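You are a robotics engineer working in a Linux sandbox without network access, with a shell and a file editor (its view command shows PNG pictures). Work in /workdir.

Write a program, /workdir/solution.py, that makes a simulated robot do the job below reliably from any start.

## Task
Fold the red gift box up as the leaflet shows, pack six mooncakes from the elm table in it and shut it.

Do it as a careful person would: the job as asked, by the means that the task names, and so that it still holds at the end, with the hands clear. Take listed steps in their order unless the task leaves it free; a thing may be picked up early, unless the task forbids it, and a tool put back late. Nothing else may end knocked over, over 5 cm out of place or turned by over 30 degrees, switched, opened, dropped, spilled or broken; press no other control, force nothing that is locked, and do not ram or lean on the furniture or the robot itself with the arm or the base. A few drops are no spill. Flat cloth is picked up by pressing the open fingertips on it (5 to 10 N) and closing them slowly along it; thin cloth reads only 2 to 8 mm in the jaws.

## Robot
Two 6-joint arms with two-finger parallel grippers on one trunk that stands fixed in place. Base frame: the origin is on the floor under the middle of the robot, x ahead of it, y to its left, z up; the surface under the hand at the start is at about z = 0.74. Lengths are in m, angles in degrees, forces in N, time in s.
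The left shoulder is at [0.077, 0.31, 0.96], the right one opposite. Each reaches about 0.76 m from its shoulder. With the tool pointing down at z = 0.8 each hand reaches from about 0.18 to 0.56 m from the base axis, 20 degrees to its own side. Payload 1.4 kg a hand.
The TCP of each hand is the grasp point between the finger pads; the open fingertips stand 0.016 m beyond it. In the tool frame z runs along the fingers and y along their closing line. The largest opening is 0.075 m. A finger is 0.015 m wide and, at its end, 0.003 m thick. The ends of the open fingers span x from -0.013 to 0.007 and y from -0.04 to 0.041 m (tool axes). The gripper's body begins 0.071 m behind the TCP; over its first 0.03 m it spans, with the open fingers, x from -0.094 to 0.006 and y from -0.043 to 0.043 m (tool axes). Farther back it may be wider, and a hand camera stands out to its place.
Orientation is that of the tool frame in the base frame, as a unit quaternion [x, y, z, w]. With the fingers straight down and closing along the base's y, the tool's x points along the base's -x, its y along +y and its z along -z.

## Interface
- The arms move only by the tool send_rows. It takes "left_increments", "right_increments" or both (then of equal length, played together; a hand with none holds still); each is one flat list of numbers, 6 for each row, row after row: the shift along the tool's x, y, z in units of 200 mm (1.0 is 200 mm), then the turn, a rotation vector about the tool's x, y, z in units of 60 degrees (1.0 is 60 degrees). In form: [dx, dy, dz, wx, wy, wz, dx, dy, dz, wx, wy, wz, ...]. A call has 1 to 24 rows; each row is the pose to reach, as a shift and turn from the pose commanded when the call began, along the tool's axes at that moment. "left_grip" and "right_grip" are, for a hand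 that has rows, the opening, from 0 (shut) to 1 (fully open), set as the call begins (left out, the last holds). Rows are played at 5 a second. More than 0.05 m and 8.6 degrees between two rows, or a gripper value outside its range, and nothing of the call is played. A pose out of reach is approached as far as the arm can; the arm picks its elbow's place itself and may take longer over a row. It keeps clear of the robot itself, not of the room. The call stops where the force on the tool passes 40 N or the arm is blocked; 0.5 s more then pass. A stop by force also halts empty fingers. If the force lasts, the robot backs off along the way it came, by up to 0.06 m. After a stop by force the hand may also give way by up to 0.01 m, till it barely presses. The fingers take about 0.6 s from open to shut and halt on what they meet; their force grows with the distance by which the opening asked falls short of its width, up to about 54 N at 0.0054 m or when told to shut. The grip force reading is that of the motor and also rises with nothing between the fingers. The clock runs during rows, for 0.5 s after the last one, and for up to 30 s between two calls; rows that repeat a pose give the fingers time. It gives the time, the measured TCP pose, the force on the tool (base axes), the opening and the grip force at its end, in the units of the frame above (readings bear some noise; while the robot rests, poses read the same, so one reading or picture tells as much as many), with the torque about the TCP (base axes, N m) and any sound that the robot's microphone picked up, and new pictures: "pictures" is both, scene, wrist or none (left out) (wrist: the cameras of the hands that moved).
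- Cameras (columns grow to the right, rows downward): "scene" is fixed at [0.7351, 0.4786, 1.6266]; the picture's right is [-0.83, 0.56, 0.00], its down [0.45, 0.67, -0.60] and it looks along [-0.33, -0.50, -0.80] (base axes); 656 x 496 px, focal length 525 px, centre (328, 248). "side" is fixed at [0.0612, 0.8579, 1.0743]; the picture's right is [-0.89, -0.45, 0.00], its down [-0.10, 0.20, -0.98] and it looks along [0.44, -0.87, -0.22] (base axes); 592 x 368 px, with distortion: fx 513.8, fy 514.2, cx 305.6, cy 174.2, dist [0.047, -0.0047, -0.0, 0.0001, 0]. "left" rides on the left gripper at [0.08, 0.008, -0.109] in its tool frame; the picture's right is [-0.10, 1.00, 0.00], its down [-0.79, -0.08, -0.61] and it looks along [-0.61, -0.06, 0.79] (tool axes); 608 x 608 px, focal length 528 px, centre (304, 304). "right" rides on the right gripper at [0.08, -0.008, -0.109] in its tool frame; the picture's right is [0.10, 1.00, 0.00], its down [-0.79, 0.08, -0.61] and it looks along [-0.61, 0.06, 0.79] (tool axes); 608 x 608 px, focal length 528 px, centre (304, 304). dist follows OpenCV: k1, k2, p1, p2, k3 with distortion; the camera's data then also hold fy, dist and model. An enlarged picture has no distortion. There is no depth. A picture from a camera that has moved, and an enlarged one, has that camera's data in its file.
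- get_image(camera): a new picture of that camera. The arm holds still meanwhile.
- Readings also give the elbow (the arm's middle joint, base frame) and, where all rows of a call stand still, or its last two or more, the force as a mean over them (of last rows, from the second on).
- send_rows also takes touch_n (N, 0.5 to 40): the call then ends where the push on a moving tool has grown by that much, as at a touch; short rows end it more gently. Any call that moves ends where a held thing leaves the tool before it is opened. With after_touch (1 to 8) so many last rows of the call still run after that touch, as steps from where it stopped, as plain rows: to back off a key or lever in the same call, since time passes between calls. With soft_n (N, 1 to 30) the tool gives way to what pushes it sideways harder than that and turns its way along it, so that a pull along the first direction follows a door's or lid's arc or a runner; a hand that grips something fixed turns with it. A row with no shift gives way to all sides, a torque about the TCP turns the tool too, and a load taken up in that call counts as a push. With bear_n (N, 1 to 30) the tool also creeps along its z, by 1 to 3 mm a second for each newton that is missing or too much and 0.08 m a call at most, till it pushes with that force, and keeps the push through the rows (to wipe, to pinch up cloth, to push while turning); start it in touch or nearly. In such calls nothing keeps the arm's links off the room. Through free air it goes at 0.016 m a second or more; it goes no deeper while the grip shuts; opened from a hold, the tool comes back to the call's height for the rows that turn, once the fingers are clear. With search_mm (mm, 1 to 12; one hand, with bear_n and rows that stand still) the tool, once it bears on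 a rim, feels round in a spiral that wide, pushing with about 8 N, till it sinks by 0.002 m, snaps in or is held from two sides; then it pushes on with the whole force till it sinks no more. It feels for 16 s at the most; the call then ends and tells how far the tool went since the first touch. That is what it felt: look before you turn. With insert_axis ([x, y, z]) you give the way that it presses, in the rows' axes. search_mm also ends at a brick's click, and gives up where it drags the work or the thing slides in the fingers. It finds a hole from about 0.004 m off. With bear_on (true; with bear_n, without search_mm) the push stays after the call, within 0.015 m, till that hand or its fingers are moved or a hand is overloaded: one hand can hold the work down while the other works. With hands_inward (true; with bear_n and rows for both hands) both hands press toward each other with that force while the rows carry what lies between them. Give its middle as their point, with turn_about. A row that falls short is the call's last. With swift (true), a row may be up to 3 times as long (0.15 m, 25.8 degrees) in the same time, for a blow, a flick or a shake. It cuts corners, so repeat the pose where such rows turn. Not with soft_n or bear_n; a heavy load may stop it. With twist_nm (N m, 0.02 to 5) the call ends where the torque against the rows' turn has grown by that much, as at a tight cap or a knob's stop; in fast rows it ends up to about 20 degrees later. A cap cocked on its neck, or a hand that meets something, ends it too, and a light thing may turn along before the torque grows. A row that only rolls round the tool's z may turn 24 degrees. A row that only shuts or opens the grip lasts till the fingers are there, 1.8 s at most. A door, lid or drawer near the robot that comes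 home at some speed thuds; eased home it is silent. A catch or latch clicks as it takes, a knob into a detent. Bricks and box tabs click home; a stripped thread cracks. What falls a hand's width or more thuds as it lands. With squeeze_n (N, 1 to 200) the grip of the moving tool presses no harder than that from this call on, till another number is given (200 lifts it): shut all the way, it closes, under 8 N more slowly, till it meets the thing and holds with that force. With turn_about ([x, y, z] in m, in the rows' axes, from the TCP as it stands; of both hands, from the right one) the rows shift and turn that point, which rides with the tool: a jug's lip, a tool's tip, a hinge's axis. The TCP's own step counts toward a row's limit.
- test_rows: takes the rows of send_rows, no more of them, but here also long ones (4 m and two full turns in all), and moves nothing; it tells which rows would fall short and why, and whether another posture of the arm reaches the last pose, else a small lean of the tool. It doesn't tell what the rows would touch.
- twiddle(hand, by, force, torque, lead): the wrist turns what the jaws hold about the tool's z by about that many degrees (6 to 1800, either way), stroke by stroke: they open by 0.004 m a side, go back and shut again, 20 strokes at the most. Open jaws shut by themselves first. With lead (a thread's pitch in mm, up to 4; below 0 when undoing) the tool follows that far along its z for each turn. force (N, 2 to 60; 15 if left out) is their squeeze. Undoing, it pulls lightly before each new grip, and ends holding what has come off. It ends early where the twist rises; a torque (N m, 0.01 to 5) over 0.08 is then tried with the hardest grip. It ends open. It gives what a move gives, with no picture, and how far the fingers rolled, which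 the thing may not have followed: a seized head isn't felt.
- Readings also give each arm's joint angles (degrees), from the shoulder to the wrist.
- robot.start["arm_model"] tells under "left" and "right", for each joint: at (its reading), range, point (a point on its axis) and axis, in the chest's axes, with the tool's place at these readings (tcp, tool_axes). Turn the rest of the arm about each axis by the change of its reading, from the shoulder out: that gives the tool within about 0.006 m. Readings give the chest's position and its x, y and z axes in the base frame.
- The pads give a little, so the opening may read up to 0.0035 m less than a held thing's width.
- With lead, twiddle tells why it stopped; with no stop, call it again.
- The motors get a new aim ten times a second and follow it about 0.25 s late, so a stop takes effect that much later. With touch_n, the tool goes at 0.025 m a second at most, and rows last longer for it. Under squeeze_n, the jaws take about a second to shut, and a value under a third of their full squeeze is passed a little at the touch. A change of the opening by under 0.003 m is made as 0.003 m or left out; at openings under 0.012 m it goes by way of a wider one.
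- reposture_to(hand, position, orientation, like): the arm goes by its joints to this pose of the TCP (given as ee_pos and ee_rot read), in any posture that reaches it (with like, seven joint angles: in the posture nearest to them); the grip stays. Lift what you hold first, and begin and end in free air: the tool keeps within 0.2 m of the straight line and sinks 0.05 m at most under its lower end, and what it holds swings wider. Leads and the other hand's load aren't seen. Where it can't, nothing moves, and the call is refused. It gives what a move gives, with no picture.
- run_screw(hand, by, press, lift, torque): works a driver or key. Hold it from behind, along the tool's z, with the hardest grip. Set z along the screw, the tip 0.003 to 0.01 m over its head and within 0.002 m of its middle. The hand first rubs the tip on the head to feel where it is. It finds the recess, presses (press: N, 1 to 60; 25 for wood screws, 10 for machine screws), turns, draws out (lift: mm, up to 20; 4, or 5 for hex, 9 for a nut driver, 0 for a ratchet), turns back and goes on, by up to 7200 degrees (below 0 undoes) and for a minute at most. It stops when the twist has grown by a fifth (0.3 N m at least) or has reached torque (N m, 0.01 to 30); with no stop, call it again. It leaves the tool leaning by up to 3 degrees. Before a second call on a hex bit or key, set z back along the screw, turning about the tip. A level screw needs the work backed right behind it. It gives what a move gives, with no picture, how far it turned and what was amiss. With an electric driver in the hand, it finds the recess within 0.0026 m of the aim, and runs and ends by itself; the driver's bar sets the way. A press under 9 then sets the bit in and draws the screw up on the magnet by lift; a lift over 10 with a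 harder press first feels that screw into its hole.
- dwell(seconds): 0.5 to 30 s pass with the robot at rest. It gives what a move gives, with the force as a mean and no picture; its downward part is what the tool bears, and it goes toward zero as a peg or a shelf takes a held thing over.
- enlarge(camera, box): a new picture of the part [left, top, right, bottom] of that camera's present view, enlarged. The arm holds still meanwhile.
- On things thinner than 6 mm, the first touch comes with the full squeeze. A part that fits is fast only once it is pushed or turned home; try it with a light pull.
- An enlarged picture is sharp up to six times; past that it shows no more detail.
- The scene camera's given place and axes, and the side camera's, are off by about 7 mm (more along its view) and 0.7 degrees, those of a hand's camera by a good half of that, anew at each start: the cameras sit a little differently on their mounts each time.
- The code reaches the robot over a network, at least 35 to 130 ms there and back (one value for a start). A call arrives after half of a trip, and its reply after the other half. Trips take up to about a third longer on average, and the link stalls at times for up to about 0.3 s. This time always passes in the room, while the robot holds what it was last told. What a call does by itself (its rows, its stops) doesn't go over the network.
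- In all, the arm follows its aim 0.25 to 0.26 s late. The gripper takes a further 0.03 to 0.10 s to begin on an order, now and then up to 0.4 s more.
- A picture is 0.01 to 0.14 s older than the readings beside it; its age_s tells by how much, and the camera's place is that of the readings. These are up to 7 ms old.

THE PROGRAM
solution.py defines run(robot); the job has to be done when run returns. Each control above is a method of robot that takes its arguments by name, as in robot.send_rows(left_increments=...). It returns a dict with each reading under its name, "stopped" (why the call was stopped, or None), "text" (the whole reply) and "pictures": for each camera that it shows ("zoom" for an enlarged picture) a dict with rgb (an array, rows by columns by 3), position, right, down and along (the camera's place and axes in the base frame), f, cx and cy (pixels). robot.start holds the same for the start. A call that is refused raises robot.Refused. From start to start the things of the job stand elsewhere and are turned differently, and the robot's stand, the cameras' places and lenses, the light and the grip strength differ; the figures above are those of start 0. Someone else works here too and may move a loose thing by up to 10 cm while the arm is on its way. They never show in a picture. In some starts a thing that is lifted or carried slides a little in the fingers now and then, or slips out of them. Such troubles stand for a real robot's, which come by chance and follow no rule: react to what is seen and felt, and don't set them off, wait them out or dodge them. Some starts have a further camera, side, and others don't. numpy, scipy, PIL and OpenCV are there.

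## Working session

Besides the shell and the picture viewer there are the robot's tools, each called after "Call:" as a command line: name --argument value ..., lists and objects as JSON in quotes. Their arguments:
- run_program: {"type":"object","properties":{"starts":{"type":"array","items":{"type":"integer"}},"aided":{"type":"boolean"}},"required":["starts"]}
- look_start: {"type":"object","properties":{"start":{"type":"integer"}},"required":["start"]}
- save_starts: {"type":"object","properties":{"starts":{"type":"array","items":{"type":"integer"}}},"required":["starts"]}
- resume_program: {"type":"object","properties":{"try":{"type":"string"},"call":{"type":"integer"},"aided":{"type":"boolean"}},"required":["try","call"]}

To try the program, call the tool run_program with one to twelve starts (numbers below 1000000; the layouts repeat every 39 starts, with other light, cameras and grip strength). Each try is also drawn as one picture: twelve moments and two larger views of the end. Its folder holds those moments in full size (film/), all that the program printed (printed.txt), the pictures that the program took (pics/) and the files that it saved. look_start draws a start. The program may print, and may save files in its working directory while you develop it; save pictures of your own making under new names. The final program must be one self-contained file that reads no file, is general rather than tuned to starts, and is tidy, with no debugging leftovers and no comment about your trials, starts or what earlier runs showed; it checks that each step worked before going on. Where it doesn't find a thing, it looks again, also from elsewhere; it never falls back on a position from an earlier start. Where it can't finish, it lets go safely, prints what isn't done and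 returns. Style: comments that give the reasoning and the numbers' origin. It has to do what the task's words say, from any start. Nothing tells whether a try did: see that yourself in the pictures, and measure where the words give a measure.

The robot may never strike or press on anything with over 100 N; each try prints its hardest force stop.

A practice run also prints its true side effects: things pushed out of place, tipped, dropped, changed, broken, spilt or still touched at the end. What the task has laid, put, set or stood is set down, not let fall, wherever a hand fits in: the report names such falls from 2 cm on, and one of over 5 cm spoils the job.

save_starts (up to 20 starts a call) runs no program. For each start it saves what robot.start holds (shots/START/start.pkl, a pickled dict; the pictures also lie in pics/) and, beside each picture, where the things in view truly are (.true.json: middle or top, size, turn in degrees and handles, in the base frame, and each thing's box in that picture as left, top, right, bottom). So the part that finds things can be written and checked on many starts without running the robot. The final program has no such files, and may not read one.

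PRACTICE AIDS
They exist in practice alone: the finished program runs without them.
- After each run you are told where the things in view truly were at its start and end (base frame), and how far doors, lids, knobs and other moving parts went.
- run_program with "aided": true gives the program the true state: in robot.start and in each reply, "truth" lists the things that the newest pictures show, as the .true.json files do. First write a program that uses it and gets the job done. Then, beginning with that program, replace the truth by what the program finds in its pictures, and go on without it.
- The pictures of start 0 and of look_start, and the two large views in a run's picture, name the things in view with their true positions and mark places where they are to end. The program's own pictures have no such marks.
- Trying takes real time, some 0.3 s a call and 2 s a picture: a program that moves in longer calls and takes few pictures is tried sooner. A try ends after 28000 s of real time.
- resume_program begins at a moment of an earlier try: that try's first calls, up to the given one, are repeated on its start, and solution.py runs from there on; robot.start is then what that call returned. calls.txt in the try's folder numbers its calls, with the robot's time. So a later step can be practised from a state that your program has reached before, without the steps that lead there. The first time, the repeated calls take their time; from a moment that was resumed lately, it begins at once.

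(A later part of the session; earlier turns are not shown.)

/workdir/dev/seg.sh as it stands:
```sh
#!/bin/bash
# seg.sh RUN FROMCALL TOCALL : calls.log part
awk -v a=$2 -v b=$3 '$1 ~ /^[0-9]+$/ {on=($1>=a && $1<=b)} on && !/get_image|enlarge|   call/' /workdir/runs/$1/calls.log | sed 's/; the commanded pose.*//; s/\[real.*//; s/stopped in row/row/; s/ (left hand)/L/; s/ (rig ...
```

```bash
cd /workdir && dev/seg.sh 093_start32 222 258 190; echo; grep -n "RollFront\|LockFront" runs/093_start30/out.txt | cut -c1-100
```

```text
## look@222 t=493 v3 4.7s B(0.400,0.029,172) fr22 ri58 in3 sN85 sF88 feN87 feF87 beN87 beF86 | err(6,0,0.2) in+13 ri-11 VISION FAIL cakes 6+0
## RollFront@222 0.85 left (20, -1) (0.058, 42, 270, 0) 
223 504 l[10] [-3 -146 87] w45 F[-0 0 -1] r[10] [-0 58 79] w60 F[1 1 0] B(-6,-0,-0) 
## glance ('right',) err(7,-0,0.4) in+13 ri-11 
225 509 r[19] [2 62 3] w60 F[-1 -2 18] B(-7,-1,-0) 
## glance ('left',) err(7,0,0.6) in+13 ri-10 
227 511 l[5] [1 -128 30] w45 F[2 -0 2] B(-7,0,-1) ri61 fr28 
228 515 l[19] [0 -62 48] w45 F[-0 -6 -0] B(-7,1,-1) ri57 fr90 feN94 feF90 
229 517 l[8] [0 -57 44] w45 F[0 -3 0] B(-7,1,-1) ri68 feN95 
230 518 l[2] [0 -57 44] w45 F[-1 -4 0] B(-7,1,-1) 
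231 519 l[2] [0 -56 44] w45 F[-3 -4 0] B(-7,1,-1) 
232 521 l[6] [2 -54 34] w45 F[-1 -3 4] B(-7,1,-1) ri88 in7 
233 522 l[3] [1 -56 34] w42 F[-1 -2 1] B(-7,1,-1) ri90 
234 523 l[2] [1 -56 34] w42 F[-2 -2 2] B(-7,1,-1) 
235 525 l[5] [2 -54 31] w42 F[1 -3 4] B(-7,1,-1) ri95 in10 
236 526 l[2] [2 -55 31] w39 F[0 -3 4] B(-7,1,-1) ri97 
237 527 l[2] [2 -55 31] w39 F[1 -4 3] B(-7,1,-1) feN94 
238 528 l[4] [2 -55 28] w38 F[1 -3 7] B(-7,1,-1) in16 
239 529 l[3] [2 -56 28] w35 F[0 -3 8] B(-7,1,-1) ri99 in20 feN92 
240 530 l[3] [2 -56 26] w35 F[3 -3 7] B(-7,1,-1) in23 
241 532 l[4] [2 -57 20] w35 F[1 -0 6] B(-7,1,-1) in34 feN90 
242 533 l[2] [-1 -62 20] w25 F[-0 -1 0] B(-9,1,-1) in49 row 2L: slip
243 534 l[3] [-0 -61 18] w25 F[-1 -1 7] r[3] [4 64 2] w60 F[-0 -2 20] B(-9,1,-1) 
244 535 l[2] [-0 -61 18] w25 F[0 -3 7] B(-9,1,-1) 
245 536 l[3] [-0 -62 17] w25 F[-0 -1 6] B(-9,1,-1) in51 
246 538 l[2] [-0 -64 17] w21 F[1 -2 8] B(-9,1,-1) in59 ri97 
247 539 l[2] [-0 -64 17] w21 F[-0 -3 9] B(-9,1,-1) 
248 540 l[3] [-1 -66 17] w21 F[-0 1 5] B(-9,1,-1) 
249 541 l[2] [-1 -66 17] w18 F[1 -3 7] B(-9,1,-1) in68 ri92 
250 543 l[2] [-1 -66 17] w18 F[1 -3 9] B(-9,1,-1) in70 fr89 
251 546 dwell {'seconds': 3} fr89 ri88 in73 feN90 feF90 beN87 beF86
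252 548 l[4] [-1 -65 17] w26 F[0 0 1] B(-9,1,-1) in63 ri88 
253 549 l[3] [16 -70 59] w26 F[-2 1 0] B(-9,1,-1) in42 ri63 fr57 feN87 feF87 
254 552 r[10] [3 64 64] w60 F[0 0 -1] B(-9,1,-1) 
255 554 l[10] [165 -201 238] w74 F[-0 -0 1] r[10] [106 293 244] w75 F[-1 1 -0] B(-9,1,-1) in40 ri58 fr52 
## look@258 t=554 v3 4.6s B(0.401,0.029,172) fr52 ri58 in40 sN85 sF88 feN87 feF87 beN87 beF86 | err(7,0,-0.1) in+76 ri+15 fr+8 VISION FAIL cakes 6+0
## RollFront@258 0.86 left (20, -1) (0.058, 42, 270, 0) 

22:RollFront@190 0.59 left (35, -1) (0.058, 0, 180, 0)  [real 1131 cpu 74]
25:RollFront@226 0.70 left (35, -1) (0.058, 0, 180, 0)  [real 1284 cpu 80]
27:RollFront@261 0.72 left (35, -1) (0.058, 0, 180, 0)  [real 1452 cpu 86]
32:LockFront@299 1.03 left (0, -1, 0)   [real 1639 cpu 89]
```

```bash
cd /workdir && sed -n 1,330p src/5_cell.py
```

```text
# ------------------------------------------------------------------------------------------------
# Moving the arms. Their joints are springs, so a push is asked for by commanding the joints beyond
# where they are to be. A pace is the most that a row may shift, turn, and change a joint.

QUICK, STEADY, SLOW, CREEP = (0.043, 7.6, 20), (0.02, 6.5, 12), (0.011, 5, 4), (0.006, 3, 3)
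MOST_ROWS = 24
FULL_SQUEEZE = 200
# The room that a ball should have: the farther from the fingertips, the more an error of angle tells.
NEED = np.r_[np.interp(length(HAND[:, :3]), [0.01, 0.1], [0.002, 0.012]), np.full(len(ARM_RADII), 0.015)]
IS_FINGER, IS_END = (np.pad(flags, (0, len(ARM_RADII))) for flags in (JAW_OF != 0, FINGER_END))
ARMS_APART = 0.04
ALL = slice(None)


def other(side):
    return SIDES[side == "left"]


class Key:
    """A pose of the fingertips in the box frame.

    With it go the opening, a push (at a point of the tip frame), the carton's shape meanwhile (its
    changed creases and the floor's motion), and the panels that the fingers may touch.
    """

    def __init__(self, T, width=0.0, force=NONE, at=NONE, folds=(), touch=(), floor=np.eye(4)):
        self.T, self.width, self.force, self.at = T, width, np.asarray(force, float), at
        self.folds, self.touch, self.floor = dict(folds), touch, floor

    def but(self, by=NONE, back=0.0, **changes):
        """This key shifted, drawn back along the fingers, or otherwise changed."""
        return Key(**{**vars(self), "T": shift(by) @ self.T @ shift(-back * Z), **changes})

    def slack(self, by=NONE, back=0.0, **changes):
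        return self.but(by, back, force=NONE, **changes)


class Batch:
    """Keys side by side as arrays."""

    def __init__(self, keys, folds):
        self.T, self.width, self.force, self.at, self.floor = (
            np.array([getattr(key, name) for key in keys]) for name in ("T", "width", "force", "at", "floor"))
        self.angles = np.array([list({**folds, **key.folds}.values()) for key in keys])
        self.touch = np.array([[name in key.touch for name in NAMES] for key in keys])

    def from_carton(self, centres, which, balls=ALL):
        """For these keys, the least margin of balls (in the box frame) from the panels and the table."""
        margins = []
        for part in np.array_split(np.arange(len(which)), len(which) // 100 + 1):
            index, at = which[part], centres[part]
            touch = self.touch[index, :, None]
            gaps = from_panels(self.floor[index, None] @ fold(self.angles[index]), at)
            gaps[touch & IS_FINGER[balls] | touch.any(1, keepdims=True) & IS_END[balls]] = 1
            gaps = np.minimum(gaps.min(1), np.where(IS_END[balls], 1, at[..., 2]))
            margins.append(((gaps - RADII[balls]) / NEED[balls]).min(1))
        return np.concatenate(margins)


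class Hand:
    """An arm's latest readings, the pose that it has been told, and the joint angles meant by that."""

    def __init__(self, side, chain, start):
        self.side, self.chain = side, chain
        self.sign = np.sign(chain.point[0, 1])
        self.update(start)
        self.anchor()

    def update(self, reply):
        position, quaternion, self.width = (reply[f"{self.side}_{name}"] for name in ("ee_pos", "ee_rot", "width"))
        self.read = pose(Rotation.from_quat(quaternion).as_matrix(), position)
        q = self.chain.joints(self.read)
        self.q = q if np.isfinite(q).all() else np.array(reply[f"{self.side}_joint angles"])[Chain.USED]

    def anchor(self):
        """Rows are relative, so taking the reading in free air for the command cancels sag and friction."""
        self.command = self.aim = self.q

    def rows(self, path):
        steps = inverse(self.chain.forward(self.command)[0]) @ self.chain.forward(path)[0]
        return np.hstack([steps[:, :3, 3] / 0.2, rotvec(steps) / np.radians(60)]).ravel().tolist()

    def rows_needed(self, a, b, pace):
        T = self.chain.forward(np.linspace(a, b, 9))[0]
        steps = inverse(T[:-1]) @ T[1:]
        sizes = 8 * length(steps[:, :3, 3]).max(), 8 * np.degrees(length(rotvec(steps))).max(), abs(b - a).max()
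        return max(1, int(np.ceil(max(np.divide(sizes, pace)))))

    def slack(self, q, command):
        """The margin to the lag at which the arm counts as blocked: 0.14 m or 24 degrees at the tool."""
        lag = inverse(self.chain.forward(q)[0]) @ self.chain.forward(command)[0]
        return np.minimum((0.138 - length(lag[:, :3, 3])) / 0.015, (24 - np.degrees(length(rotvec(lag)))) / 3)

    def spare(self, q):
        """The margin to the joints' stops; a stretched elbow and a straight wrist are avoided too."""
        spare = np.minimum(q - self.chain.range[:, 0], self.chain.range[:, 1] - q)
        return np.nan_to_num(((spare - [3, 3, 12, 3, 8, 3]) / [12, 12, 25, 12, 12, 12]).min(-1), nan=-9)


class Cell:
    """The robot, and all that it knows of the things before it."""

    def __init__(self, robot):
        self.robot, start = robot, robot.start
        chest = pose(np.transpose(start["chest axes"]), start["chest position"])
        self.hands = {side: Hand(side, Chain(start["arm_model"][side], chest), start) for side in SIDES}
        self.belief, self.room = Belief(), Room()
        views = {name: View(start["pictures"][name], self.hands, name) for name in ("scene", *SIDES)}
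        self.mounts = {side: views[side].mount for side in SIDES}
        self.scene = views["scene"]
        self.belief.discover([self.belief.admit(view) for view in views.values()])
        self.clicks, self.goes, self.tried = 0, collections.Counter(), collections.Counter()

    def call(self, name, **arguments):
        try:
            reply = getattr(self.robot, name)(**arguments)
        except self.robot.Refused as refusal:
            raise Trouble(f"the robot refused a call: {refusal}") from refusal
        for side, hand in self.hands.items():
            if f"{side}_ee_pos" in reply:
                hand.update(reply)
        self.clicks += str(reply.get("heard")).count("click")
        return reply

    def wait(self, seconds):
        self.call("dwell", seconds=seconds)

    # -- Between the box frame and the joints

    def tip(self, side):
        """Where the fingertips truly are, in the box frame."""
        hand, belief = self.hands[side], self.belief
        T = hand.chain.forward(hand.q + belief.joint_errors(hand, hand.q))[0]
        return inverse(belief.box) @ nudge(belief[side, "base"]) @ T @ TIP

    def centres(self, side, q, width):
        """The true centres of an arm's balls at joint readings."""
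        hand = self.hands[side]
        centres = body_centres(hand.chain, q + self.belief.joint_errors(hand, q), width)
        return apply(nudge(self.belief[side, "base"]), centres)

    def joints(self, side, batch, box, which=ALL):
        """The joint readings at keys, and the commands that also give their pushes."""
        hand = self.hands[side]
        W = inverse(nudge(self.belief[side, "base"])) @ box @ batch.T[which]
        q = hand.chain.joints(W @ inverse(TIP))
        _, points, axes = hand.chain.forward(q)
        levers = cross(axes, apply(W, batch.at[which])[:, None] - points)
        q = q - self.belief.joint_errors(hand, q)
        return q, q + np.degrees((levers * rotate(box, batch.force[which])[:, None]).sum(-1) / STIFFNESS)

    def commands(self, side, keys):
        return self.joints(side, Batch(keys, self.belief.folds), self.belief.box)[1]

    def clearance(self, side, batch, which, box, q, command, cakes):
        """The least margin from all things at each of these keys, and the balls that the robot checks."""
        centres = self.centres(side, q, batch.width[which])
        aimed = body_centres(self.hands[side].chain, command, batch.width[which])
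        margins = [batch.from_carton(apply(inverse(box), centres), which),
                   ((from_trunk(aimed[:, :-4]) - RADII[:-4] - 0.006) / 0.02).min(1),
                   (length(aimed[:, len(HAND) - 1, None] - aimed[:, -3:]).min(1) - 0.08) / 0.03,  # camera to upper arm
                   ((from_cakes(centres, cakes) - RADII) / (NEED + 0.002)).min(1),
                   self.room.margin(centres)]
        return np.min(margins, 0), aimed

    # -- Rows

    def path(self, ends, pace):
        """Joint angles row by row, for one hand or both, through the same number of ends each."""
        paths = {side: [self.hands[side].command] for side in ends}
        for stage in zip(*ends.values()):
            count = max(self.hands[side].rows_needed(paths[side][-1], q, pace) for side, q in zip(ends, stage))
            for side, q in zip(ends, stage):
                paths[side] += list(np.linspace(paths[side][-1], q, count + 1)[1:])
        return {side: np.array(path[1:]) for side, path in paths.items()}

    def send(self, paths, options):
        """One call of rows. Gives the number of rows that are done."""
        rows = {f"{side}_increments": self.hands[side].rows(path) for side, path in paths.items()}
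        reply = self.call("send_rows", **rows, **options)
        short = " ".join(text for name, text in reply.items() if "out of reach" in name)
        by = re.search(r"take that pose.*short by ([\d.]+) m and ([\d.]+) deg", short)
        if by and float(by[1]) < 0.005 and float(by[2]) < 5:
            short = ""
        row = re.search(r"row (\d+)", reply["stopped"] or short)
        done = int(row[1]) - 1 if row else min(map(len, paths.values()))
        for side, path in paths.items() if done else ():
            self.hands[side].command = self.hands[side].aim = path[done - 1]
        if reply["stopped"]:
            # Any stop takes the push out of both hands.
            for hand in self.hands.values():
                hand.command = hand.q
        if short or reply["stopped"] and "left the tool" not in reply["stopped"]:
            raise Trouble(short or reply["stopped"])
        return done

    def play(self, paths, grips, holding=False, **options):
        """Play joint paths. Jaws that only slide off the card stop a call too; then it is taken up again."""
        options.update({f"{side}_grip": min(width / JAWS, 1.0) for side, width in grips.items()})
        for _ in range(12):
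            count = min(map(len, paths.values()))
            done = self.send({side: path[:MOST_ROWS] for side, path in paths.items()}, options)
            if done == count:
                return
            paths = {side: path[done:] for side, path in paths.items()}
            if done < MOST_ROWS:
                if holding:
                    raise Trouble("what was held has left the jaws")
                pushing = {side: [hand.aim] * (count - done) for side, hand in self.hands.items()
                           if abs(hand.aim - hand.command).max() > 1}
                paths = self.path({**pushing, **paths}, QUICK)
        raise Trouble("a move was stopped again and again")

    def both(self, keys, pace=SLOW, hold=0, grips=(), **options):
        """Lead hands through keys, as many for each, and stay for some rows at the last."""
        self.belief.suspect(name for side in keys for key in keys[side] for name in key.folds)
        ends = {side: self.commands(side, keys[side]) for side in keys}
        if not all(np.isfinite(q).all() for q in ends.values()):
            raise Trouble("a pose is out of reach")
        paths = {side: np.vstack([path] + [path[-1]] * hold) for side, path in self.path(ends, pace).items()}
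        self.play(paths, dict(grips), **options)

    def do(self, side, *keys, pace=STEADY, grip=None, **options):
        self.both({side: keys}, pace, grips={} if grip is None else {side: grip}, **options)

    def land(self, side, key):
        """Set the fingertips down before they push, or they would swing aside in the air."""
        self.do(side, key.slack(0.005 * Z), key.slack(-0.007 * Z), key, pace=SLOW)

    def pinch(self, side, key, thickness=CARD, squeeze=FULL_SQUEEZE):
        self.do(side, key, pace=CREEP, grip=0, squeeze_n=squeeze, hold=3 if squeeze == FULL_SQUEEZE else 8)
        self.check_grip(side, thickness)

    def check_grip(self, side, thickness=CARD):
        """The pads give, so a held thing reads somewhat thinner than it is."""
        if not max(0.3 * thickness, thickness - 0.009) < self.hands[side].width < thickness + 0.005:
            raise Trouble(f"the {side} jaws don't hold what they should")

    def let_go(self, side, key, width=0.026):
        self.do(side, key.slack(), grip=width, squeeze_n=FULL_SQUEEZE, hold=2)
        self.do(side, key.slack(back=0.05))

    # -- Through free air

    def route(self, side, key):
        """Rows to a key: straight by the joints where that is clear, else over the top or by the lookout."""
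        hand, here, rival = self.hands[side], self.tip(side), self.hands[other(side)]
        width, box = max(hand.width, key.width), self.belief.box
        there = body_centres(rival.chain, np.array([rival.q, rival.command]), rival.width)
        best = -np.inf, None
        for cost, height, aside in sorted((h + 0.15 * a, h, a) for h in (0, 0.08, 0.13, 0.19, 0.25) for a in (0, 1)):
            if best[0] > 0.8 - cost - 0.01:
                break
            stops = [Key(T).but(Z * (height - T[2, 3])) if height > T[2, 3] else None for T in (here, key.T)]
            stops = [stop for stop in (stops[0], aside and self.lookouts(side)[0], stops[1], key) if stop]
            ends = self.commands(side, stops)
            if not np.isfinite(ends[-1]).all():
                raise Trouble("a pose is out of reach")
            ends = {side: np.vstack([ends[:-1][hand.spare(ends[:-1]) > -0.2], ends[-1]])}
            probes = self.path(ends, (0.02, 10, 20))[side]
            probes = probes[1:-2] if len(probes) > 3 else probes[-1:]
            margins, aimed = self.clearance(side, Batch([Key(key.T, width)], self.belief.folds), np.zeros(len(probes), int),
                                            box, probes, probes, self.room.all_cakes(box))
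            score = min(margins.min(), between(aimed, there) / ARMS_APART, 0.8) - cost
            if score > best[0]:
                best = score, ends
        return self.path(best[1], QUICK)[side]

    def travel(self, keys):
        """Bring hands to keys in free air: together where they keep apart, else in the given order."""
        keys = {side: key for side, key in keys.items() if abs(self.hands[side].width - key.width) > 0.004
                or not abs(self.commands(side, [key]) - self.hands[side].command).max() < 1.5}
        paths = {side: self.route(side, key) for side, key in keys.items()}
        if not paths:
            return
        count = max(map(len, paths.values())) + 1
        paths = {side: np.pad(path, ((0, count - len(path)), (0, 0)), "edge") for side, path in paths.items()}
        if len(paths) == 2:
            gaps = list(map(between, *(body_centres(self.hands[side].chain, paths[side], JAWS) for side in SIDES)))
            if min(gaps) < min(2 * ARMS_APART, gaps[0], gaps[-1]) - 0.005:
                for side, key in keys.items():
                    self.travel({side: key})
                return
        self.play(paths, {side: key.width for side, key in keys.items()}, squeeze_n=FULL_SQUEEZE)
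        for side in keys:
            self.hands[side].anchor()

    def back_off(self):
        """After any trouble: take the push away, open the jaws, and draw the fingers out the way they point."""
        for hand in self.hands.values():
            hand.aim = hand.command
        for side in sorted(SIDES, key=lambda side: -self.tip(side)[2, 3]):
            here = Key(self.tip(side))
            if here.T[2, 3] > 0.2:
                continue
            with contextlib.suppress(Trouble):
                self.do(side, here, grip=max(self.hands[side].width + 0.008, 0.024), squeeze_n=FULL_SQUEEZE, hold=2)
            for away in (here.but(back=0.06), here.but(0.06 * Z)):
                with contextlib.suppress(Trouble):
                    self.do(side, away)
                    self.hands[side].anchor()
                    break

    # -- Looking

    def picture(self, camera):
        return View(self.call("get_image", camera=camera)["pictures"][camera], self.hands, camera)

    def close_up(self):
        """The scene camera's view of the carton and a hand's breadth around it."""
        camera = self.belief.camera(self.scene)[0]
        pixels = self.scene.project(camera, apply(self.belief.motions()[RIM_PANEL], RIM_AT))
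        margin = 0.06 * self.scene.f / length(camera[:3, 3] - self.belief.box[:3, 3])
        box = np.r_[np.maximum(pixels.min(0) - margin, 0), np.minimum(pixels.max(0) + margin, self.scene.size)]
        if min(box[2:] - box[:2]) < 60:
            return self.picture("scene")
        return View(self.call("enlarge", camera="scene", box=box.tolist())["pictures"]["zoom"], self.hands, "scene")

    def gaze(self, side, position, roll=0):
        """The key with the fingertips at a place, and the box in the part of the picture that they leave free."""
        mount, box = inverse(TIP) @ self.mounts[side], self.belief.box
        own, eye = aim(rotate(mount, [0, -0.33, 1]), rotate(mount, Y)), position
        for _ in range(3):
            T = pose(aim(apply(box, 0.04 * Y) - eye, Z) @ turn(Z, roll) @ own.T, position)
            eye = apply(T, mount[:3, 3])
        return Key(inverse(box) @ T, JAWS)

    def roomiest(self, side, keys, bonus=None):
```

```bash
cd /workdir && grep -n "RollFront\|LockFront\|LiftLid" runs/092_start0/out.txt | cut -c1-80; a=$(grep -o "RollFront@[0-9]*" runs/092_start0/out.txt | head -1 | cut -d@ -f2); dev/seg.sh 092_start0 $a $((a+36)) 150; echo ------; dev/seg.sh 093_start30 190 312 130 | grep -v glance
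```

```text
22:RollFront@199 0.75 left (35, -1) (0.05, 0, 150, 0)  [real 1110 cpu 59]
26:RollFront@231 0.63 left (20, -1) (0.05, 0, 180, 0)  [real 1292 cpu 64]
32:LockFront@268 0.95 left (20, -1, 0)   [real 1468 cpu 68]
37:LiftLid@292 0.79 right (14, 0, -30, 1) (0.02, 30, 90, 0)  [real 1564 cpu 78]
## look@199 t=462 v3 3.2s B(0.428,-0.003,162) fr23 ri60 in4 sN76 sF79 feN79 feF80 beN86 beF85 | err(3,2,-0.1) in+9 cakes 9+0
## RollFront@199 0.75 left (35, -1) (0.05, 0, 150, 0) 
200 469 l[16] [3 -150 85] w46 F[0 -1 1] r[16] [0 51 76] w60 F[0 1 1] B(-3,-2,0) 
## glance ('right',) err(3,3,-0.0) in+9 
202 473 r[16] [2 50 -1] w60 F[-1 -0 23] B(-3,-3,0) 
## glance ('left',) err(4,1,-0.6) in+12 ri-5 
204 475 l[5] [-0 -127 31] w46 F[-2 -1 -1] B(-4,-1,1) ri62 fr28 
205 480 l[20] [-0 -62 47] w46 F[-0 -8 -0] B(-4,-1,1) ri57 fr87 feN99 feF96 
206 482 l[7] [-1 -55 44] w46 F[-2 -5 1] B(-4,-1,1) ri62 in8 fr93 feN111 feF108 
207 483 l[3] [-1 -55 44] w46 F[-1 -3 2] B(-4,-1,1) 
208 484 l[6] [-0 -56 41] w46 F[3 -4 9] B(-4,-1,1) ri68 in14 feN114 feF110 
209 486 l[3] [-0 -55 40] w41 F[2 -4 8] B(-4,-1,1) ri73 in12 
210 488 r[8] [2 50 66] w60 F[2 3 -0] B(-4,-1,1) ri75 
211 492 r[16] [80 286 238] w75 F[-1 -0 1] B(-4,-1,1) ri77 in10 sN86 sF86 
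212 494 l[8] [1 -56 34] w41 F[4 -3 15] B(-4,-1,1) ri83 in16 sN91 sF90 
213 495 l[3] [1 -56 34] w39 F[3 -3 16] B(-4,-1,1) ri85 
214 496 l[3] [1 -55 35] w38 F[8 -5 21] B(-4,-1,1) 
215 498 l[3] [0 -55 35] w37 F[6 -4 21] B(-4,-1,1) in17 
216 499 l[4] [-2 -54 37] w36 F[10 -3 21] B(-6,0,1) ri82 in22 feN111 feF107 
217 500 l[3] [-8 -54 38] w28 F[6 -1 17] B(-12,3,1) ri77 in32 fr91 feN109 feF99 
218 501 l[2] [-9 -55 38] w28 F[6 -2 17] B(-12,4,-0) feF95 
219 503 l[3] [-12 -59 30] w17 F[2 -0 11] B(-14,6,-0) ri98 in54 fr89 feN90 feF90 
220 504 l[4] [-8 -63 32] w17 F[0 1 0] B(-9,3,-0) 
221 507 l[10] [-8 -63 32] w17 F[-1 -1 0] B(-9,3,-0) 
222 510 l[13] [-5 -64 31] w15 F[-0 0 6] B(-7,3,1) in59 
223 513 l[13] [-3 -64 29] w15 F[-0 -0 11] B(-7,3,1) 
224 516 l[13] [-1 -64 28] w15 F[-1 -0 18] B(-7,3,1) 
225 520 l[13] [-11 -61 32] w15 F[-1 0 0] B(-12,4,1 t1) row 13L: the arm was blocked
## TROUBLE@225 row 13L: the arm was blocked
226 521 l[3] [-10 -61 33] w24 F[-0 1 2] B(-12,3,1) ri92 in44 sN89 
227 523 l[4] [34 -66 72] w24 F[-2 -1 -1] B(-2,7,3) in33 ri61 feN80 fr52 sN78 feF82 sF83 
228 525 l[10] [238 -187 244] w75 F[1 1 -1] B(-2,7,3) 
## look@231 t=525 v3 3.8s B(0.423,-0.009,164) fr52 ri61 in33 sN78 sF83 feN80 feF82 beN86 beF85 | err(3,1,-0.0) feN+5 STALE? in=54 VISION FAIL cakes 11
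## RollFront@231 0.63 left (20, -1) (0.05, 0, 180, 0) 
232 535 l[12] [3 -150 81] w45 F[1 -1 0] r[12] [-0 50 71] w60 F[-1 -1 0] B(0,0,-0) 
## glance ('right',) err(1,1,-0.3) ri+4 
234 538 r[14] [0 50 -1] w60 F[-2 -2 21] B(-1,-1,0) 
## glance ('left',) err(2,1,-0.7) 
------
## look@190 t=459 v3 2.0s B(0.404,-0.005,164) fr25 ri58 in3 sN83 sF88 feN87 feF87 beN86 beF85 | err(-4,-2,0.6) cakes 6+0
## RollFront@190 0.59 left (35, -1) (0.058, 0, 180, 0) 
191 465 l[14] [1 -149 88] w45 F[-1 1 1] r[14] [3 61 76] w60 F[1 1 1] B(4,2,-1) 
193 469 r[14] [-2 56 3] w60 F[1 4 20] B(5,1,-0) 
195 471 l[5] [-1 -127 31] w45 F[-2 -1 -1] B(5,2,-0) ri60 fr31 
196 475 l[19] [1 -62 48] w45 F[1 -8 1] B(5,2,-0) ri57 fr91 feN96 feF91 
197 477 l[7] [1 -57 43] w45 F[1 -4 1] B(5,2,-0) ri69 feN98 
198 478 l[2] [1 -57 43] w45 F[0 -5 0] B(5,2,-0) 
199 479 l[2] [1 -57 43] w45 F[0 -4 0] B(5,2,-0) 
200 481 l[6] [1 -54 36] w45 F[-1 -2 1] B(5,2,-0) ri86 in7 
201 482 l[2] [1 -55 35] w43 F[-2 -2 2] B(5,2,-0) 
202 483 l[2] [1 -55 35] w43 F[-1 -3 2] B(5,2,-0) 
203 485 l[5] [1 -53 32] w42 F[0 -3 4] B(5,2,-0) ri95 in10 
204 486 l[2] [1 -55 31] w39 F[-0 -2 3] B(5,2,-0) ri97 in12 feN96 
205 487 l[2] [1 -55 31] w39 F[-0 -3 4] B(5,2,-0) 
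206 488 l[4] [1 -53 29] w39 F[1 -3 6] B(5,2,-0) in15 
207 489 l[3] [1 -56 28] w34 F[0 -4 8] B(5,2,-0) in21 feN95 
208 490 l[3] [1 -56 28] w34 F[1 -3 9] B(5,2,-0) ri99 
209 492 l[4] [0 -57 21] w33 F[1 -2 8] B(5,2,-0) in34 feN93 
210 493 l[2] [-6 -61 23] w26 F[0 0 0] B(1,2,-0 t1) in47 row 2L: slip
211 494 l[2] [-2 -60 20] w25 F[-1 -2 7] r[2] [-3 59 3] w59 F[-1 -3 20] B(3,2,-0) 
212 495 l[2] [-2 -60 20] w25 F[-1 -3 7] B(3,2,-0) feN91 
213 496 l[3] [-2 -61 18] w25 F[-1 -1 6] B(3,2,-0) in50 
214 497 l[2] [-2 -62 18] w21 F[1 -1 10] B(3,2,-0) in56 
215 498 l[2] [-2 -62 18] w21 F[-0 -3 9] B(3,2,-0) 
216 500 l[3] [-2 -65 18] w21 F[-1 -0 7] B(3,2,-0) 
217 501 l[2] [-2 -65 18] w19 F[-0 -1 8] B(3,2,-0) in66 ri92 
218 502 l[2] [-2 -65 18] w19 F[0 -1 8] B(3,2,-0) fr89 
219 506 dwell {'seconds': 3} fr89 ri90 in70 feN90 feF90 beN86 beF85
220 507 l[5] [-4 -63 20] w26 F[1 -0 2] B(3,2,-0) in58 ri90 feN89 feF89 
221 509 l[3] [27 -71 55] w27 F[-0 -0 0] B(4,2,1) in41 ri68 feN87 fr59 sN86 
222 511 r[7] [-1 59 67] w60 F[-2 -2 -1] B(4,2,1) 
223 514 l[14] [210 -203 240] w75 F[0 0 -0] r[14] [9 258 237] w75 F[0 -0 0] B(6,5,2) 
## look@226 t=514 v3 4.3s B(0.403,-0.006,165) fr59 ri68 in41 sN86 sF88 feN87 feF89 beN86 beF85 | err(-5,-2,-0.0) feN-10 STALE? in=
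## RollFront@226 0.70 left (35, -1) (0.058, 0, 180, 0) 
227 523 l[14] [-2 -150 90] w45 F[-0 -0 -0] r[14] [0 59 74] w60 F[1 1 0] B(5,2,0) ri59 in38 fr52 
229 527 r[14] [-1 59 2] w60 F[-0 1 19] B(5,2,0) 
231 529 l[5] [1 -125 32] w45 F[0 -0 1] B(5,3,0) feF87 
232 534 l[19] [6 -61 44] w45 F[2 -7 1] B(5,3,0) fr91 feN93 feF90 
233 536 l[7] [5 -56 38] w45 F[0 -5 2] B(5,3,0) 
234 537 l[2] [5 -56 38] w45 F[0 -5 0] B(5,3,0) 
235 538 l[2] [5 -56 38] w45 F[1 -5 2] B(5,3,0) 
236 539 l[6] [5 -54 30] w45 F[-1 -3 0] B(5,3,0) in42 ri70 fr86 feN89 
237 540 l[2] [5 -56 29] w40 F[-2 -2 1] B(5,3,0) ri72 in44 
238 541 l[2] [5 -56 29] w40 F[-0 -3 1] B(5,3,0) 
239 543 l[5] [5 -54 25] w40 F[1 -3 3] B(5,3,0) in47 ri76 
240 544 l[2] [5 -56 25] w38 F[-1 -2 2] B(5,3,0) in49 ri78 
241 545 l[2] [5 -56 25] w38 F[-1 -4 2] B(5,3,0) 
242 546 l[4] [6 -54 20] w38 F[1 -4 2] B(5,3,0) ri82 
243 548 l[2] [5 -56 20] w34 F[0 -3 2] B(5,3,0) in54 
244 549 l[2] [5 -56 20] w34 F[-0 -4 2] B(5,3,0) 
245 550 l[4] [5 -56 16] w34 F[-0 -0 3] B(5,3,0) ri85 
246 551 l[2] [5 -59 15] w27 F[0 -2 3] B(5,3,0) in64 fr88 ri88 
247 552 l[2] [5 -59 15] w27 F[1 -1 4] B(5,3,0) 
248 554 l[3] [5 -61 15] w26 F[2 -2 4] B(5,3,0) ri90 
249 555 l[2] [5 -62 15] w21 F[2 -2 3] B(5,3,0) in72 fr90 ri88 
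250 556 l[2] [5 -62 15] w21 F[2 -3 4] B(5,3,0) 
251 557 l[4] [3 -65 15] w21 F[2 -1 2] B(5,3,0) 
252 559 l[2] [4 -66 15] w16 F[2 -2 2] B(5,3,0) in92 ri75 
253 560 l[2] [4 -66 15] w16 F[1 -1 3] B(5,3,0) 
254 563 dwell {'seconds': 3} fr90 ri75 in93 feN90 feF90 beN86 beF85
255 565 l[3] [3 -64 16] w27 F[0 -0 1] B(5,3,0) in79 fr87 
256 566 l[3] [27 -70 54] w27 F[-2 0 -2] B(5,3,0) in53 ri61 feN87 fr56 
257 568 r[7] [2 59 68] w60 F[-0 0 -2] B(5,3,0) 
258 572 l[13] [206 -210 236] w74 F[0 1 0] r[13] [15 255 240] w75 F[-3 1 2] B(5,3,0) 
## look@261 t=572 v3 4.4s B(0.402,-0.007,165) fr56 ri61 in53 sN86 sF88 feN87 feF89 beN86 beF85 | err(-5,-2,0.1) feN-10 STALE? ri=9
## RollFront@261 0.72 left (35, -1) (0.058, 0, 180, 0) 
262 580 l[13] [-0 -147 90] w44 F[0 -0 -0] r[13] [2 60 76] w60 F[0 0 0] B(5,2,-0) fr52 
264 584 r[14] [-2 58 1] w60 F[-1 -0 22] B(4,2,0) 
266 586 l[5] [-1 -127 32] w44 F[-0 0 1] B(5,2,0) feF87 
267 590 l[19] [7 -61 42] w45 F[1 -6 0] B(5,2,0) ri58 fr91 feN93 feF90 
268 592 l[7] [5 -57 37] w45 F[0 -5 1] B(5,2,0) fr88 feN89 
269 593 l[2] [5 -57 37] w45 F[1 -4 1] B(5,2,0) 
270 594 l[2] [5 -57 37] w45 F[-0 -4 2] B(5,2,0) 
271 596 l[6] [5 -56 27] w45 F[-1 -3 -2] B(5,2,0) ri62 fr78 feF88 
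272 597 l[2] [5 -57 26] w43 F[-2 -2 0] B(5,2,0) in62 ri57 
273 598 l[2] [5 -57 26] w43 F[-1 -2 0] B(5,2,0) 
274 600 l[5] [3 -58 24] w41 F[0 0 -0] B(3,2,0) in66 row 4L: slip
275 601 l[3] [5 -57 23] w41 F[-2 -2 1] r[3] [-0 59 1] w60 F[-0 -1 20] B(4,2,0) in64 ri59 
276 602 l[2] [6 -57 23] w40 F[-2 -3 -1] B(4,2,0) in65 
277 603 l[2] [6 -57 23] w40 F[-1 -2 -0] B(4,2,0) 
278 604 l[4] [6 -56 21] w39 F[-1 -2 -1] B(4,2,0) in69 fr81 
279 605 l[2] [6 -58 20] w37 F[-1 -3 3] B(4,2,0) in86 ri44 
280 606 l[2] [6 -58 20] w36 F[-0 -2 3] B(4,2,0) 
281 608 l[4] [6 -58 15] w35 F[0 1 1] B(4,2,0) in80 fr83 ri58 
282 609 l[2] [4 -63 15] w26 F[-0 -1 -0] B(3,2,0) fr87 ri74 row 1L: slip
283 610 l[3] [5 -61 15] w26 F[-1 -1 2] r[3] [-0 59 1] w60 F[2 1 19] B(3,2,0) in79 ri76 
284 611 l[2] [5 -61 14] w26 F[-1 -1 1] B(3,2,0) 
285 612 l[3] [5 -62 14] w25 F[1 -1 1] B(3,2,0) 
286 614 l[2] [5 -65 14] w19 F[1 -1 2] B(3,2,0) in87 ri78 
287 615 l[2] [5 -65 14] w19 F[1 -1 2] B(3,2,0) 
288 616 l[4] [3 -68 14] w19 F[2 0 1] B(3,2,0) 
289 618 l[2] [3 -69 15] w13 F[-1 0 1] B(3,2,0) in105 fr89 ri71 row 2L: slip
290 619 l[2] [2 -69 15] w13 F[-1 -0 0] r[2] [-0 61 1] w60 F[0 1 20] B(3,2,0) 
291 620 l[2] [1 -70 15] w13 F[-1 0 -1] B(3,2,0) 
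292 624 dwell {'seconds': 3} fr89 ri70 in105 feN90 feF90 beN86 beF85
293 625 l[3] [0 -70 16] w26 F[1 0 1] B(3,2,0) 
294 626 l[3] [27 -71 54] w26 F[-1 -1 -2] B(3,2,0) sN88 
295 628 r[7] [-0 59 65] w60 F[0 0 -1] B(3,2,0) 
296 632 l[13] [207 -210 238] w75 F[-1 1 -0] r[13] [16 257 237] w75 F[-0 -1 1] B(3,2,0) 
## look@299 t=632 v3 1.9s B(0.404,-0.007,165) fr89 ri71 in105 sN88 sF88 feN90 feF90 beN86 beF85 | err(-4,-1,0.0) feN-9 cakes 6+0
## LockFront@299 1.03 left (0, -1, 0) 
300 637 l[12] [-2 -72 79] w26 F[5 -1 1] r[12] [20 257 239] w75 F[1 -0 -1] B(4,1,-0) 
302 639 l[4] [-0 -70 28] w26 F[0 -0 0] B(4,4,-0) 
303 642 l[10] [-1 -71 26] w9 F[-2 1 1] B(5,2,-0) in109 
304 645 l[8] [-1 -71 25] w9 F[1 -1 6] B(5,2,-0) 
305 647 l[8] [-1 -71 23] w9 F[1 1 11] B(5,2,-0) ri79 in102 
306 649 l[8] [-1 -71 21] w9 F[1 -1 16] B(5,2,-0) ri81 in100 click, click
307 651 l[7] [2 -72 15] w14 F[-0 1 -1] B(5,1,-0) 
308 652 l[3] [-1 -71 23] w26 F[-1 1 0] B(5,1,-0) 
309 653 l[3] [1 -71 72] w26 F[0 0 -1] B(5,1,-0) 
310 656 l[12] [205 -208 238] w75 F[-1 -0 1] B(5,1,-0) 
```

```bash
cd /workdir && grep -n -A22 "class RollFront" /tmp/src_ctx11/6_steps.py; grep -n -A32 "def do" /tmp/src_ctx11/6_steps.py | sed -n '/RollFront/,$p' | head -5; awk '/class RollFront/,/class LockFront/' /tmp/src_ctx11/6_steps.py | tail -32
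```

```text
377:class RollFront(Task):
378-    """The outer finger pushes the front wall upright; the other rides on the inner wall and rolls it down."""
379-
380-    sides = ("left",)
381-    grid = [SLANTS[:5], FLIPS]
382-    together = [(np.s_[:9], ALL)]
383-    # The outer fingertip, the way to the other, the push, and the creases as they then are.
384-    STAGES = (((162, 65), (27, 36), (0, 0), ()), ((162, 11), (27, 36), (0, 0), ()), ((140, 11), (27, 36), (0, 0), ()),
385-              ((120, 17), (27, 36), (1, 0), (36, 68, 4)), ((97, 21), (27, 36), (2, 0), (50, 70, 4)),
386-              ((85, 24), (27, 36), (5, 0), (70, 65, 4)), ((76, 26), (27, 36), (6, 0), (90, 60, 3)),
387-              ((76, 26), (36, 27), (3, -2), (90, 75, 4)), ((76, 25), (38, 17), (2, -6), (90, 92, 8)),
388-              ((76, 23), (37, 10), (1, -12), (90, 95, 25)), ((76, 19), (34, 5), (1, -12), (90, 95, 40)),
389-              ((76, 15), (26, 1), (0, -8), (90, 92, 62)), ((76, 12), (18, 0), (0, -6), (90, 80, 88)))
390-
391-    def __init__(self, cell):
392-        super().__init__(cell)
393-        self.helper = Hold(cell, (0.03, 0.05), 22)
394-
395-    def keys(self, slant, flip):
396-        return [beak("front", *stage[:3], slant, flip, zip(FRONT, stage[3])) for stage in self.STAGES]
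397-
398-    def cost(self, slant, flip):
399-        return abs(slant) / 200
377-class RollFront(Task):
378-    """The outer finger pushes the front wall upright; the other rides on the inner wall and rolls it down."""
379-
380-    sides = ("left",)
381-    grid = [SLANTS[:5], FLIPS]
                score = min(score, clear[1:-1].min(), 0.5) - 8 * heights.max() - run[-1]
                best = max(best, (score, keys), key=lambda option: option[0])
        if best[1] is None:
            raise Trouble("there is no way to the box for this cake")
        return best[1]

    def do(self, way, aid):
        cell, room, (pick, way), side = self.cell, self.cell.room, way, aid.side
        cell.travel({side: pick.keys(*way.how)[0]})
        view = cell.belief.admit(cell.picture(side))
        near = [cake for cake in room.notice(cell.belief, view) if length(cake - pick.cake) < 0.03]
        if not near:
            room.loose = [cake for cake in room.loose if cake is not pick.cake]
            raise Trouble("a cake isn't where it was")
        pick.cake = near[0]
        room.loose = [cake for cake in room.loose if cake is not pick.cake]
        picks, puts = pick.keys(*way.how), self.put.keys(*aid.how)
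        keys = self.carriage(side, picks[2], puts[2])
        cell.do(side, *picks[1:], pace=(0.014, 6, 8), hold=1)
        cell.pinch(side, picks[2], 2 * CAKE_RADIUS, CAKE_SQUEEZE)
        try:
            cell.do(side, *keys, pace=(0.03, 7, 12), hold=1, holding=True)
            cell.hands[side].anchor()
            cell.check_grip(side, 2 * CAKE_RADIUS)
        except Trouble:
            if cell.hands[side].width > 0.03:
                cell.do(side, *keys[int(np.argmin([length((key.T - cell.tip(side))[:3, 3]) for key in keys]))::-1], picks[2])
            raise
        cell.do(side, puts[2], pace=SLOW, hold=1)
        cell.do(side, puts[2], grip=puts[2].width, squeeze_n=FULL_SQUEEZE, hold=2)
        room.packed.append(self.put.spots[aid.how[2]])
        cell.do(side, *puts[1::-1])
```

```bash
cd /workdir && ls runs | grep "^07[0-3]"; cat runs/070*/out.txt | tail -32 | cut -c1-220; ls dev/e*.py | tr '\n' ' '
```

```text
070_start32
071_start32
072_start32
073_start32
130 0.3781 (np.float64(0.37811860734308944), 'left', [0, -1]) (np.float64(0.710515161515184), 'right', [(0, 0.05), 30, 60, 180])
133 hold r err [4, 3, -5] F [0, 0, -21] w 60 0 box [0, -1] 0 (0, 0) fw=23 iw=3 lbe=76 ls=81 rbe=76 rs=80 wt=60
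134 beside l err [-1, -2, 0] F [0, 1, 0] w 45 0 box [0, -1] 0 (0, 0) fw=23 iw=3 lbe=76 lfe=77 ls=81 rbe=76 wt=60
135 roof 2 l err [0, -2, 0] F [0, 1, -1] w 45 0 box [0, -1] 0 (0, 0) fw=28 iw=3 lbe=76 lfe=77 rbe=76 rfe=76 wt=60
136 roof 3 l err [0, -1, -1] F [0, 1, 0] w 45 0 box [0, -1] 0 (0, 0) fw=43 iw=3 lbe=76 lfe=77 rbe=76 rfe=76 wt=75
137 roof 4 l err [-1, 1, 2] F [0, 2, -1] w 45 0 box [0, -1] 0 (0, 0) fw=52 iw=5 lbe=76 lfe=79 rbe=76 rfe=78 wt=86
138 roof 5 l err [-1, -2, 0] F [0, 6, -1] w 45 2 box [0, -1] 0 (0, 0) fw=63 iw=5 lbe=76 lfe=83 rbe=76 rfe=82 wt=80
139 roof 6 l err [-1, -3, 0] F [0, 8, -1] w 45 2 box [0, -1] 0 (0, 0) fw=82 iw=3 lbe=76 lfe=90 rbe=76 rfe=92 wt=62
140 move l err [-1, 0, 1] F [0, 3, -2] w 45 0 box [0, 0] 0 (0, 0) fw=92 iw=7 lbe=76 lfe=105 rbe=76 rfe=108 wt=64
141 roof 7 l err [-1, 0, 1] F [0, 3, -2] w 45 0 box [0, 0] 0 (0, 0) fw=92 iw=6 lbe=76 lfe=105 rbe=76 rfe=108 wt=65
142 move l err [-1, -2, 5] F [0, 4, -9] w 45 0 box [0, 0] 0 (0, 0) fw=92 iw=14 lbe=76 lfe=106 rbe=76 rfe=109 wt=67
143 roof 8 l err [-1, 0, 4] F [0, 3, -8] w 42 0 box [0, 0] 0 (0, 0) fw=91 iw=12 lbe=76 lfe=105 rbe=76 rfe=108 wt=73
146 move l err [0, -1, -8] F [0, 0, -8] w 42 1 box [0, 0] 0 (0, 0) fw=91 iw=19 lbe=76 lfe=96 ls=92 rfe=96 rs=92 wt=97
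147 roof 9 l err [0, -1, -8] F [0, 0, -8] w 39 4 box [0, 0] 0 (0, 0) fw=91 iw=20 lbe=76 lfe=95 ls=92 rfe=95 rs=92 wt=98
148 STOPPED stopped in row 2 (left hand): the held thing left the tool; the commanded pose is now the measured one
149 move l err [0, -2, -17] F [1, -1, -4] w 38 2 box [-1, -1] 0 (1, 0) fw=90 iw=35 lbe=76 lfe=91 ls=92 rfe=91 rs=92 wt=99
150 roof 10 l err [2, -5, -20] F [0, 0, -3] w 34 4 box [1, -3] 0 (2, 1) fw=90 iw=42 lbe=76 lfe=90 ls=92 rfe=90 rs=92 wt=99
151 move l err [3, -2, -14] F [0, -1, -2] w 34 3 box [1, -3] 0 (0, 0) fw=90 iw=43 lbe=76 lfe=90 ls=92 rfe=90 rs=92 wt=98
152 STOPPED stopped in row 2 (left hand): the held thing left the tool; the commanded pose is now the measured one
153 roof 11 l err [2, -3, -13] F [0, -1, -2] w 25 6 box [1, 0] 0 (0, 0) fw=89 iw=58 lbe=76 lfe=90 ls=92 rfe=90 rs=92 wt=98
154 move l err [3, 1, -10] F [0, -1, -2] w 25 8 box [1, -1] 0 (1, 0) fw=89 iw=58 lbe=76 lfe=90 ls=92 rfe=90 rs=92 wt=98
155 STOPPED stopped in row 3 (left hand): the held thing left the tool; the commanded pose is now the measured one
156 roof 12 l err [1, 0, -9] F [0, -1, -2] w 18 0 box [0, 6] 0 (1, 0) fw=89 iw=106 lbe=76 lfe=90 ls=91 rfe=90 rs=91 wt=70
157 move l err [0, 2, -8] F [0, -1, -2] w 18 0 box [0, 6] 0 (1, 0) fw=89 iw=106 lbe=76 lfe=90 ls=91 rfe=90 rs=91 wt=70
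158 roof 13 l err [1, 2, -8] F [0, -1, -2] w 12 5 box [0, 5] 0 (0, 0) fw=90 iw=106 lbe=76 lfe=90 ls=91 rfe=90 rs=91 wt=70
159 squeezed l err [1, 1, -8] F [0, 0, -3] w 8 60 box [0, 4] 0 (1, 0) fw=90 iw=112 lbe=75 lfe=90 ls=91 rfe=90 rs=90 wt=68
160 eased l err [2, -1, -5] F [0, 0, 2] w 8 60 box [2, 3] 0 (3, 1) fw=90 iw=112 lbe=75 lfe=90 ls=91 rfe=90 rs=90 wt=68
161 open l err [2, -2, -3] F [0, 0, 1] w 40 5 box [0, 10] 1 (1, 0) fw=54 iw=73 lbe=75 lfe=85 ls=88 rfe=84 rs=85 wt=43
162 up l err [1, -1, -5] F [0, 0, 2] w 41 6 box [-2, 8] 1 (54, 11) fw=45 iw=71 lbe=75 lfe=84 ls=87 rfe=81 rs=85 wt=44
164 sync [0.329, 0.299] -163 rbe=76 rs=85 rfe=79 fw=37 wt=37 iw=66 lfe=82 ls=87 llw=1 lbe=75
165 real 162 cpu 4
165 checkpoint end call 165
dev/e1.py dev/e10.py dev/e11.py dev/e12.py dev/e13.py dev/e14.py dev/e15.py dev/e16.py dev/e17.py dev/e18.py dev/e19.py dev/e2.py dev/e20.py dev/e21.py dev/e22.py dev/e23.py dev/e24.py dev/e25.py dev/e26.py dev/e27.py dev/e28.py dev/e29.py dev/e3.py dev/e30.py dev/e31.py dev/e32.py dev/e33.py dev/e34.py dev/e35.py dev/e36.py dev/e37.py dev/e38.py dev/e39.py dev/e4.py dev/e40.py dev/e41.py dev/e42.py dev/e43.py dev/e44.py dev/e45.py dev/e46.py dev/e47.py dev/e48.py dev/e49.py dev/e5.py dev/e50.py dev/e51.py dev/e52.py dev/e53.py dev/e54.py dev/e55.py dev/e56.py dev/e57.py dev/e6.py dev/e7.py dev/e8.py dev/e9.py dev/ed.py dev/est.py dev/explain.py 
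```

```bash
cd /workdir && dev/seg.sh 092_start0 231 292 130 | grep -v glance
```

```text
## look@231 t=525 v3 3.8s B(0.423,-0.009,164) fr52 ri61 in33 sN78 sF83 feN80 feF82 beN86 beF85 | err(3,1,-0.0) feN+5 STALE? in=54 
## RollFront@231 0.63 left (20, -1) (0.05, 0, 180, 0) 
232 535 l[12] [3 -150 81] w45 F[1 -1 0] r[12] [-0 50 71] w60 F[-1 -1 0] B(0,0,-0) 
234 538 r[14] [0 50 -1] w60 F[-2 -2 21] B(-1,-1,0) 
236 541 l[5] [-0 -124 31] w45 F[-1 1 -1] B(-2,-2,1) 
237 545 l[19] [2 -60 48] w45 F[1 -6 0] B(-2,-2,1) ri50 in31 fr92 feN110 feF100 
238 547 l[7] [0 -56 40] w45 F[3 -4 1] B(-2,-2,1) feN103 feF97 
239 548 l[3] [0 -56 40] w45 F[1 -3 2] B(-2,-2,1) fr90 
240 550 l[6] [1 -54 37] w45 F[1 -2 6] B(-2,-2,1) in44 feN105 feF99 
241 551 l[3] [1 -54 37] w42 F[1 -3 5] B(-2,-2,1) 
242 554 r[8] [2 52 71] w60 F[-2 -2 -1] B(-2,-2,1) ri52 feF97 
243 556 r[12] [87 277 242] w75 F[-0 0 -0] B(-2,-2,1) ri55 feN102 sN83 
244 558 l[6] [18 -59 7] w42 F[0 1 4] B(5,-6,2) in49 fr86 ri79 feN89 feF89 sN88 sF88 
245 560 l[3] [17 -60 8] w37 F[-1 -0 0] B(3,-5,2 t6) in56 row 3L: slip
246 561 l[1] [20 -61 6] w37 F[-3 0 5] B(5,-7,2 t6) 
247 562 l[2] [19 -61 4] w37 F[1 -1 7] B(6,-6,1 t1) 
248 563 l[3] [17 -62 5] w34 F[-1 -1 -0] B(3,-5,1 t3) in60 ri81 row 1L: slip
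249 564 l[3] [20 -62 4] w34 F[-2 1 7] B(6,-6,1 t3) 
250 566 l[3] [19 -63 3] w34 F[1 1 4] B(6,-6,1) 
251 567 l[3] [15 -63 5] w25 F[-0 -0 -0] B(4,-2,1) in73 fr88 ri84 row 2L: slip
252 568 l[2] [17 -64 4] w25 F[1 0 5] B(4,-3,1) in70 ri86 
253 569 l[2] [16 -65 4] w25 F[3 -0 4] B(4,-3,1) 
254 570 l[3] [15 -66 5] w19 F[1 -1 4] B(3,-2,1) in84 ri82 
255 572 l[3] [7 -71 19] w19 F[-0 0 -1] B(-5,-6,-0 t3) 
256 574 l[10] [7 -71 19] w19 F[-0 0 -2] B(-5,-6,-0 t3) 
257 577 l[10] [16 -75 12] w18 F[-1 -1 1] B(4,-10,-0 t3) 
258 579 l[10] [21 -75 5] w19 F[-2 0 5] B(7,-10,1) 
259 582 l[10] [22 -76 4] w19 F[-1 1 12] B(7,-10,1) in86 
260 584 l[10] [24 -76 3] w19 F[-2 0 17] B(7,-10,1) 
261 586 l[8] [21 -76 5] w14 F[0 -0 0] B(7,-8,1) fr90 in108 ri70 row 5L: slip
262 588 l[4] [21 -76 5] w14 F[-0 0 -0] B(7,-8,1) 
263 589 l[4] [2 -71 24] w26 F[-3 0 -1] B(7,-8,1) 
264 590 l[3] [17 -71 73] w26 F[-4 1 -1] B(7,-8,1) 
265 593 l[11] [231 -203 240] w75 F[-0 -0 1] B(7,-8,1) 
## look@268 t=593 v3 2.1s B(0.415,-0.001,164) fr90 ri70 in108 sN88 sF88 feN90 feF90 beN86 beF85 | err(3,2,-0.3) feN-8 cakes 11+0
## LockFront@268 0.95 left (20, -1, 0) 
269 598 l[11] [4 -69 78] w26 F[1 -0 -0] B(-3,-2,0) 
271 600 l[4] [-1 -69 29] w26 F[0 -0 1] B(-3,-1,0) 
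272 604 l[10] [-1 -70 27] w9 F[-0 1 -0] B(-3,-2,0) in110 
273 606 l[10] [0 -70 27] w9 F[1 -0 5] B(-3,-2,0) ri73 in108 
274 609 l[10] [1 -71 25] w9 F[1 -0 12] B(-3,-2,0) ri80 in100 click, click
275 611 l[7] [-1 -70 24] w14 F[0 0 0] B(-3,-2,0) in98 
276 612 l[3] [-1 -71 24] w26 F[-3 -0 -0] B(-3,-2,0) 
277 613 l[3] [14 -72 73] w26 F[-2 -0 -1] B(-3,-2,0) 
278 616 l[10] [219 -196 242] w75 F[-2 -1 1] r[10] [77 284 241] w75 F[-0 1 0] B(-3,-2,0) 
## look@281 t=616 v3 3.2s B(0.416,-0.000,164) fr89 ri80 in98 sN88 sF88 feN90 feF90 beN86 beF85 | err(3,2,-0.5) feN-8 cakes 11+0
## Carry@281 0.98 left ('front', 0, 20, -1) -> (0.42,0.03,172) 
282 623 l[11] [5 -68 77] w24 F[1 -1 0] B(-3,-2,0) 
284 625 l[4] [-3 -67 27] w24 F[0 1 0] B(-3,-1,1) 
285 627 l[4] [-3 -68 27] w9 F[-1 0 -0] B(-3,1,1) in100 
286 629 l[7] [9 -96 27] w9 F[-1 1 1] B(0,-26,9) 
287 630 l[3] [9 -97 27] w26 F[-2 2 0] B(0,-26,9) 
288 631 l[3] [27 -97 70] w26 F[-1 1 -1] B(0,-26,9) 
289 634 l[10] [185 -194 240] w75 F[-1 1 1] r[10] [120 299 240] w75 F[-0 -0 -0] B(-4,4,0) 
## look@292 t=634 v3 4.0s B(0.420,0.024,172) fr89 ri80 in99 sN88 sF88 feN90 feF90 beN86 beF85 | err(2,2,-0.5) feN-8 ri-11 STALE? i
## LiftLid@292 0.79 right (14, 0, -30, 1) (0.02, 30, 90, 0) 
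```

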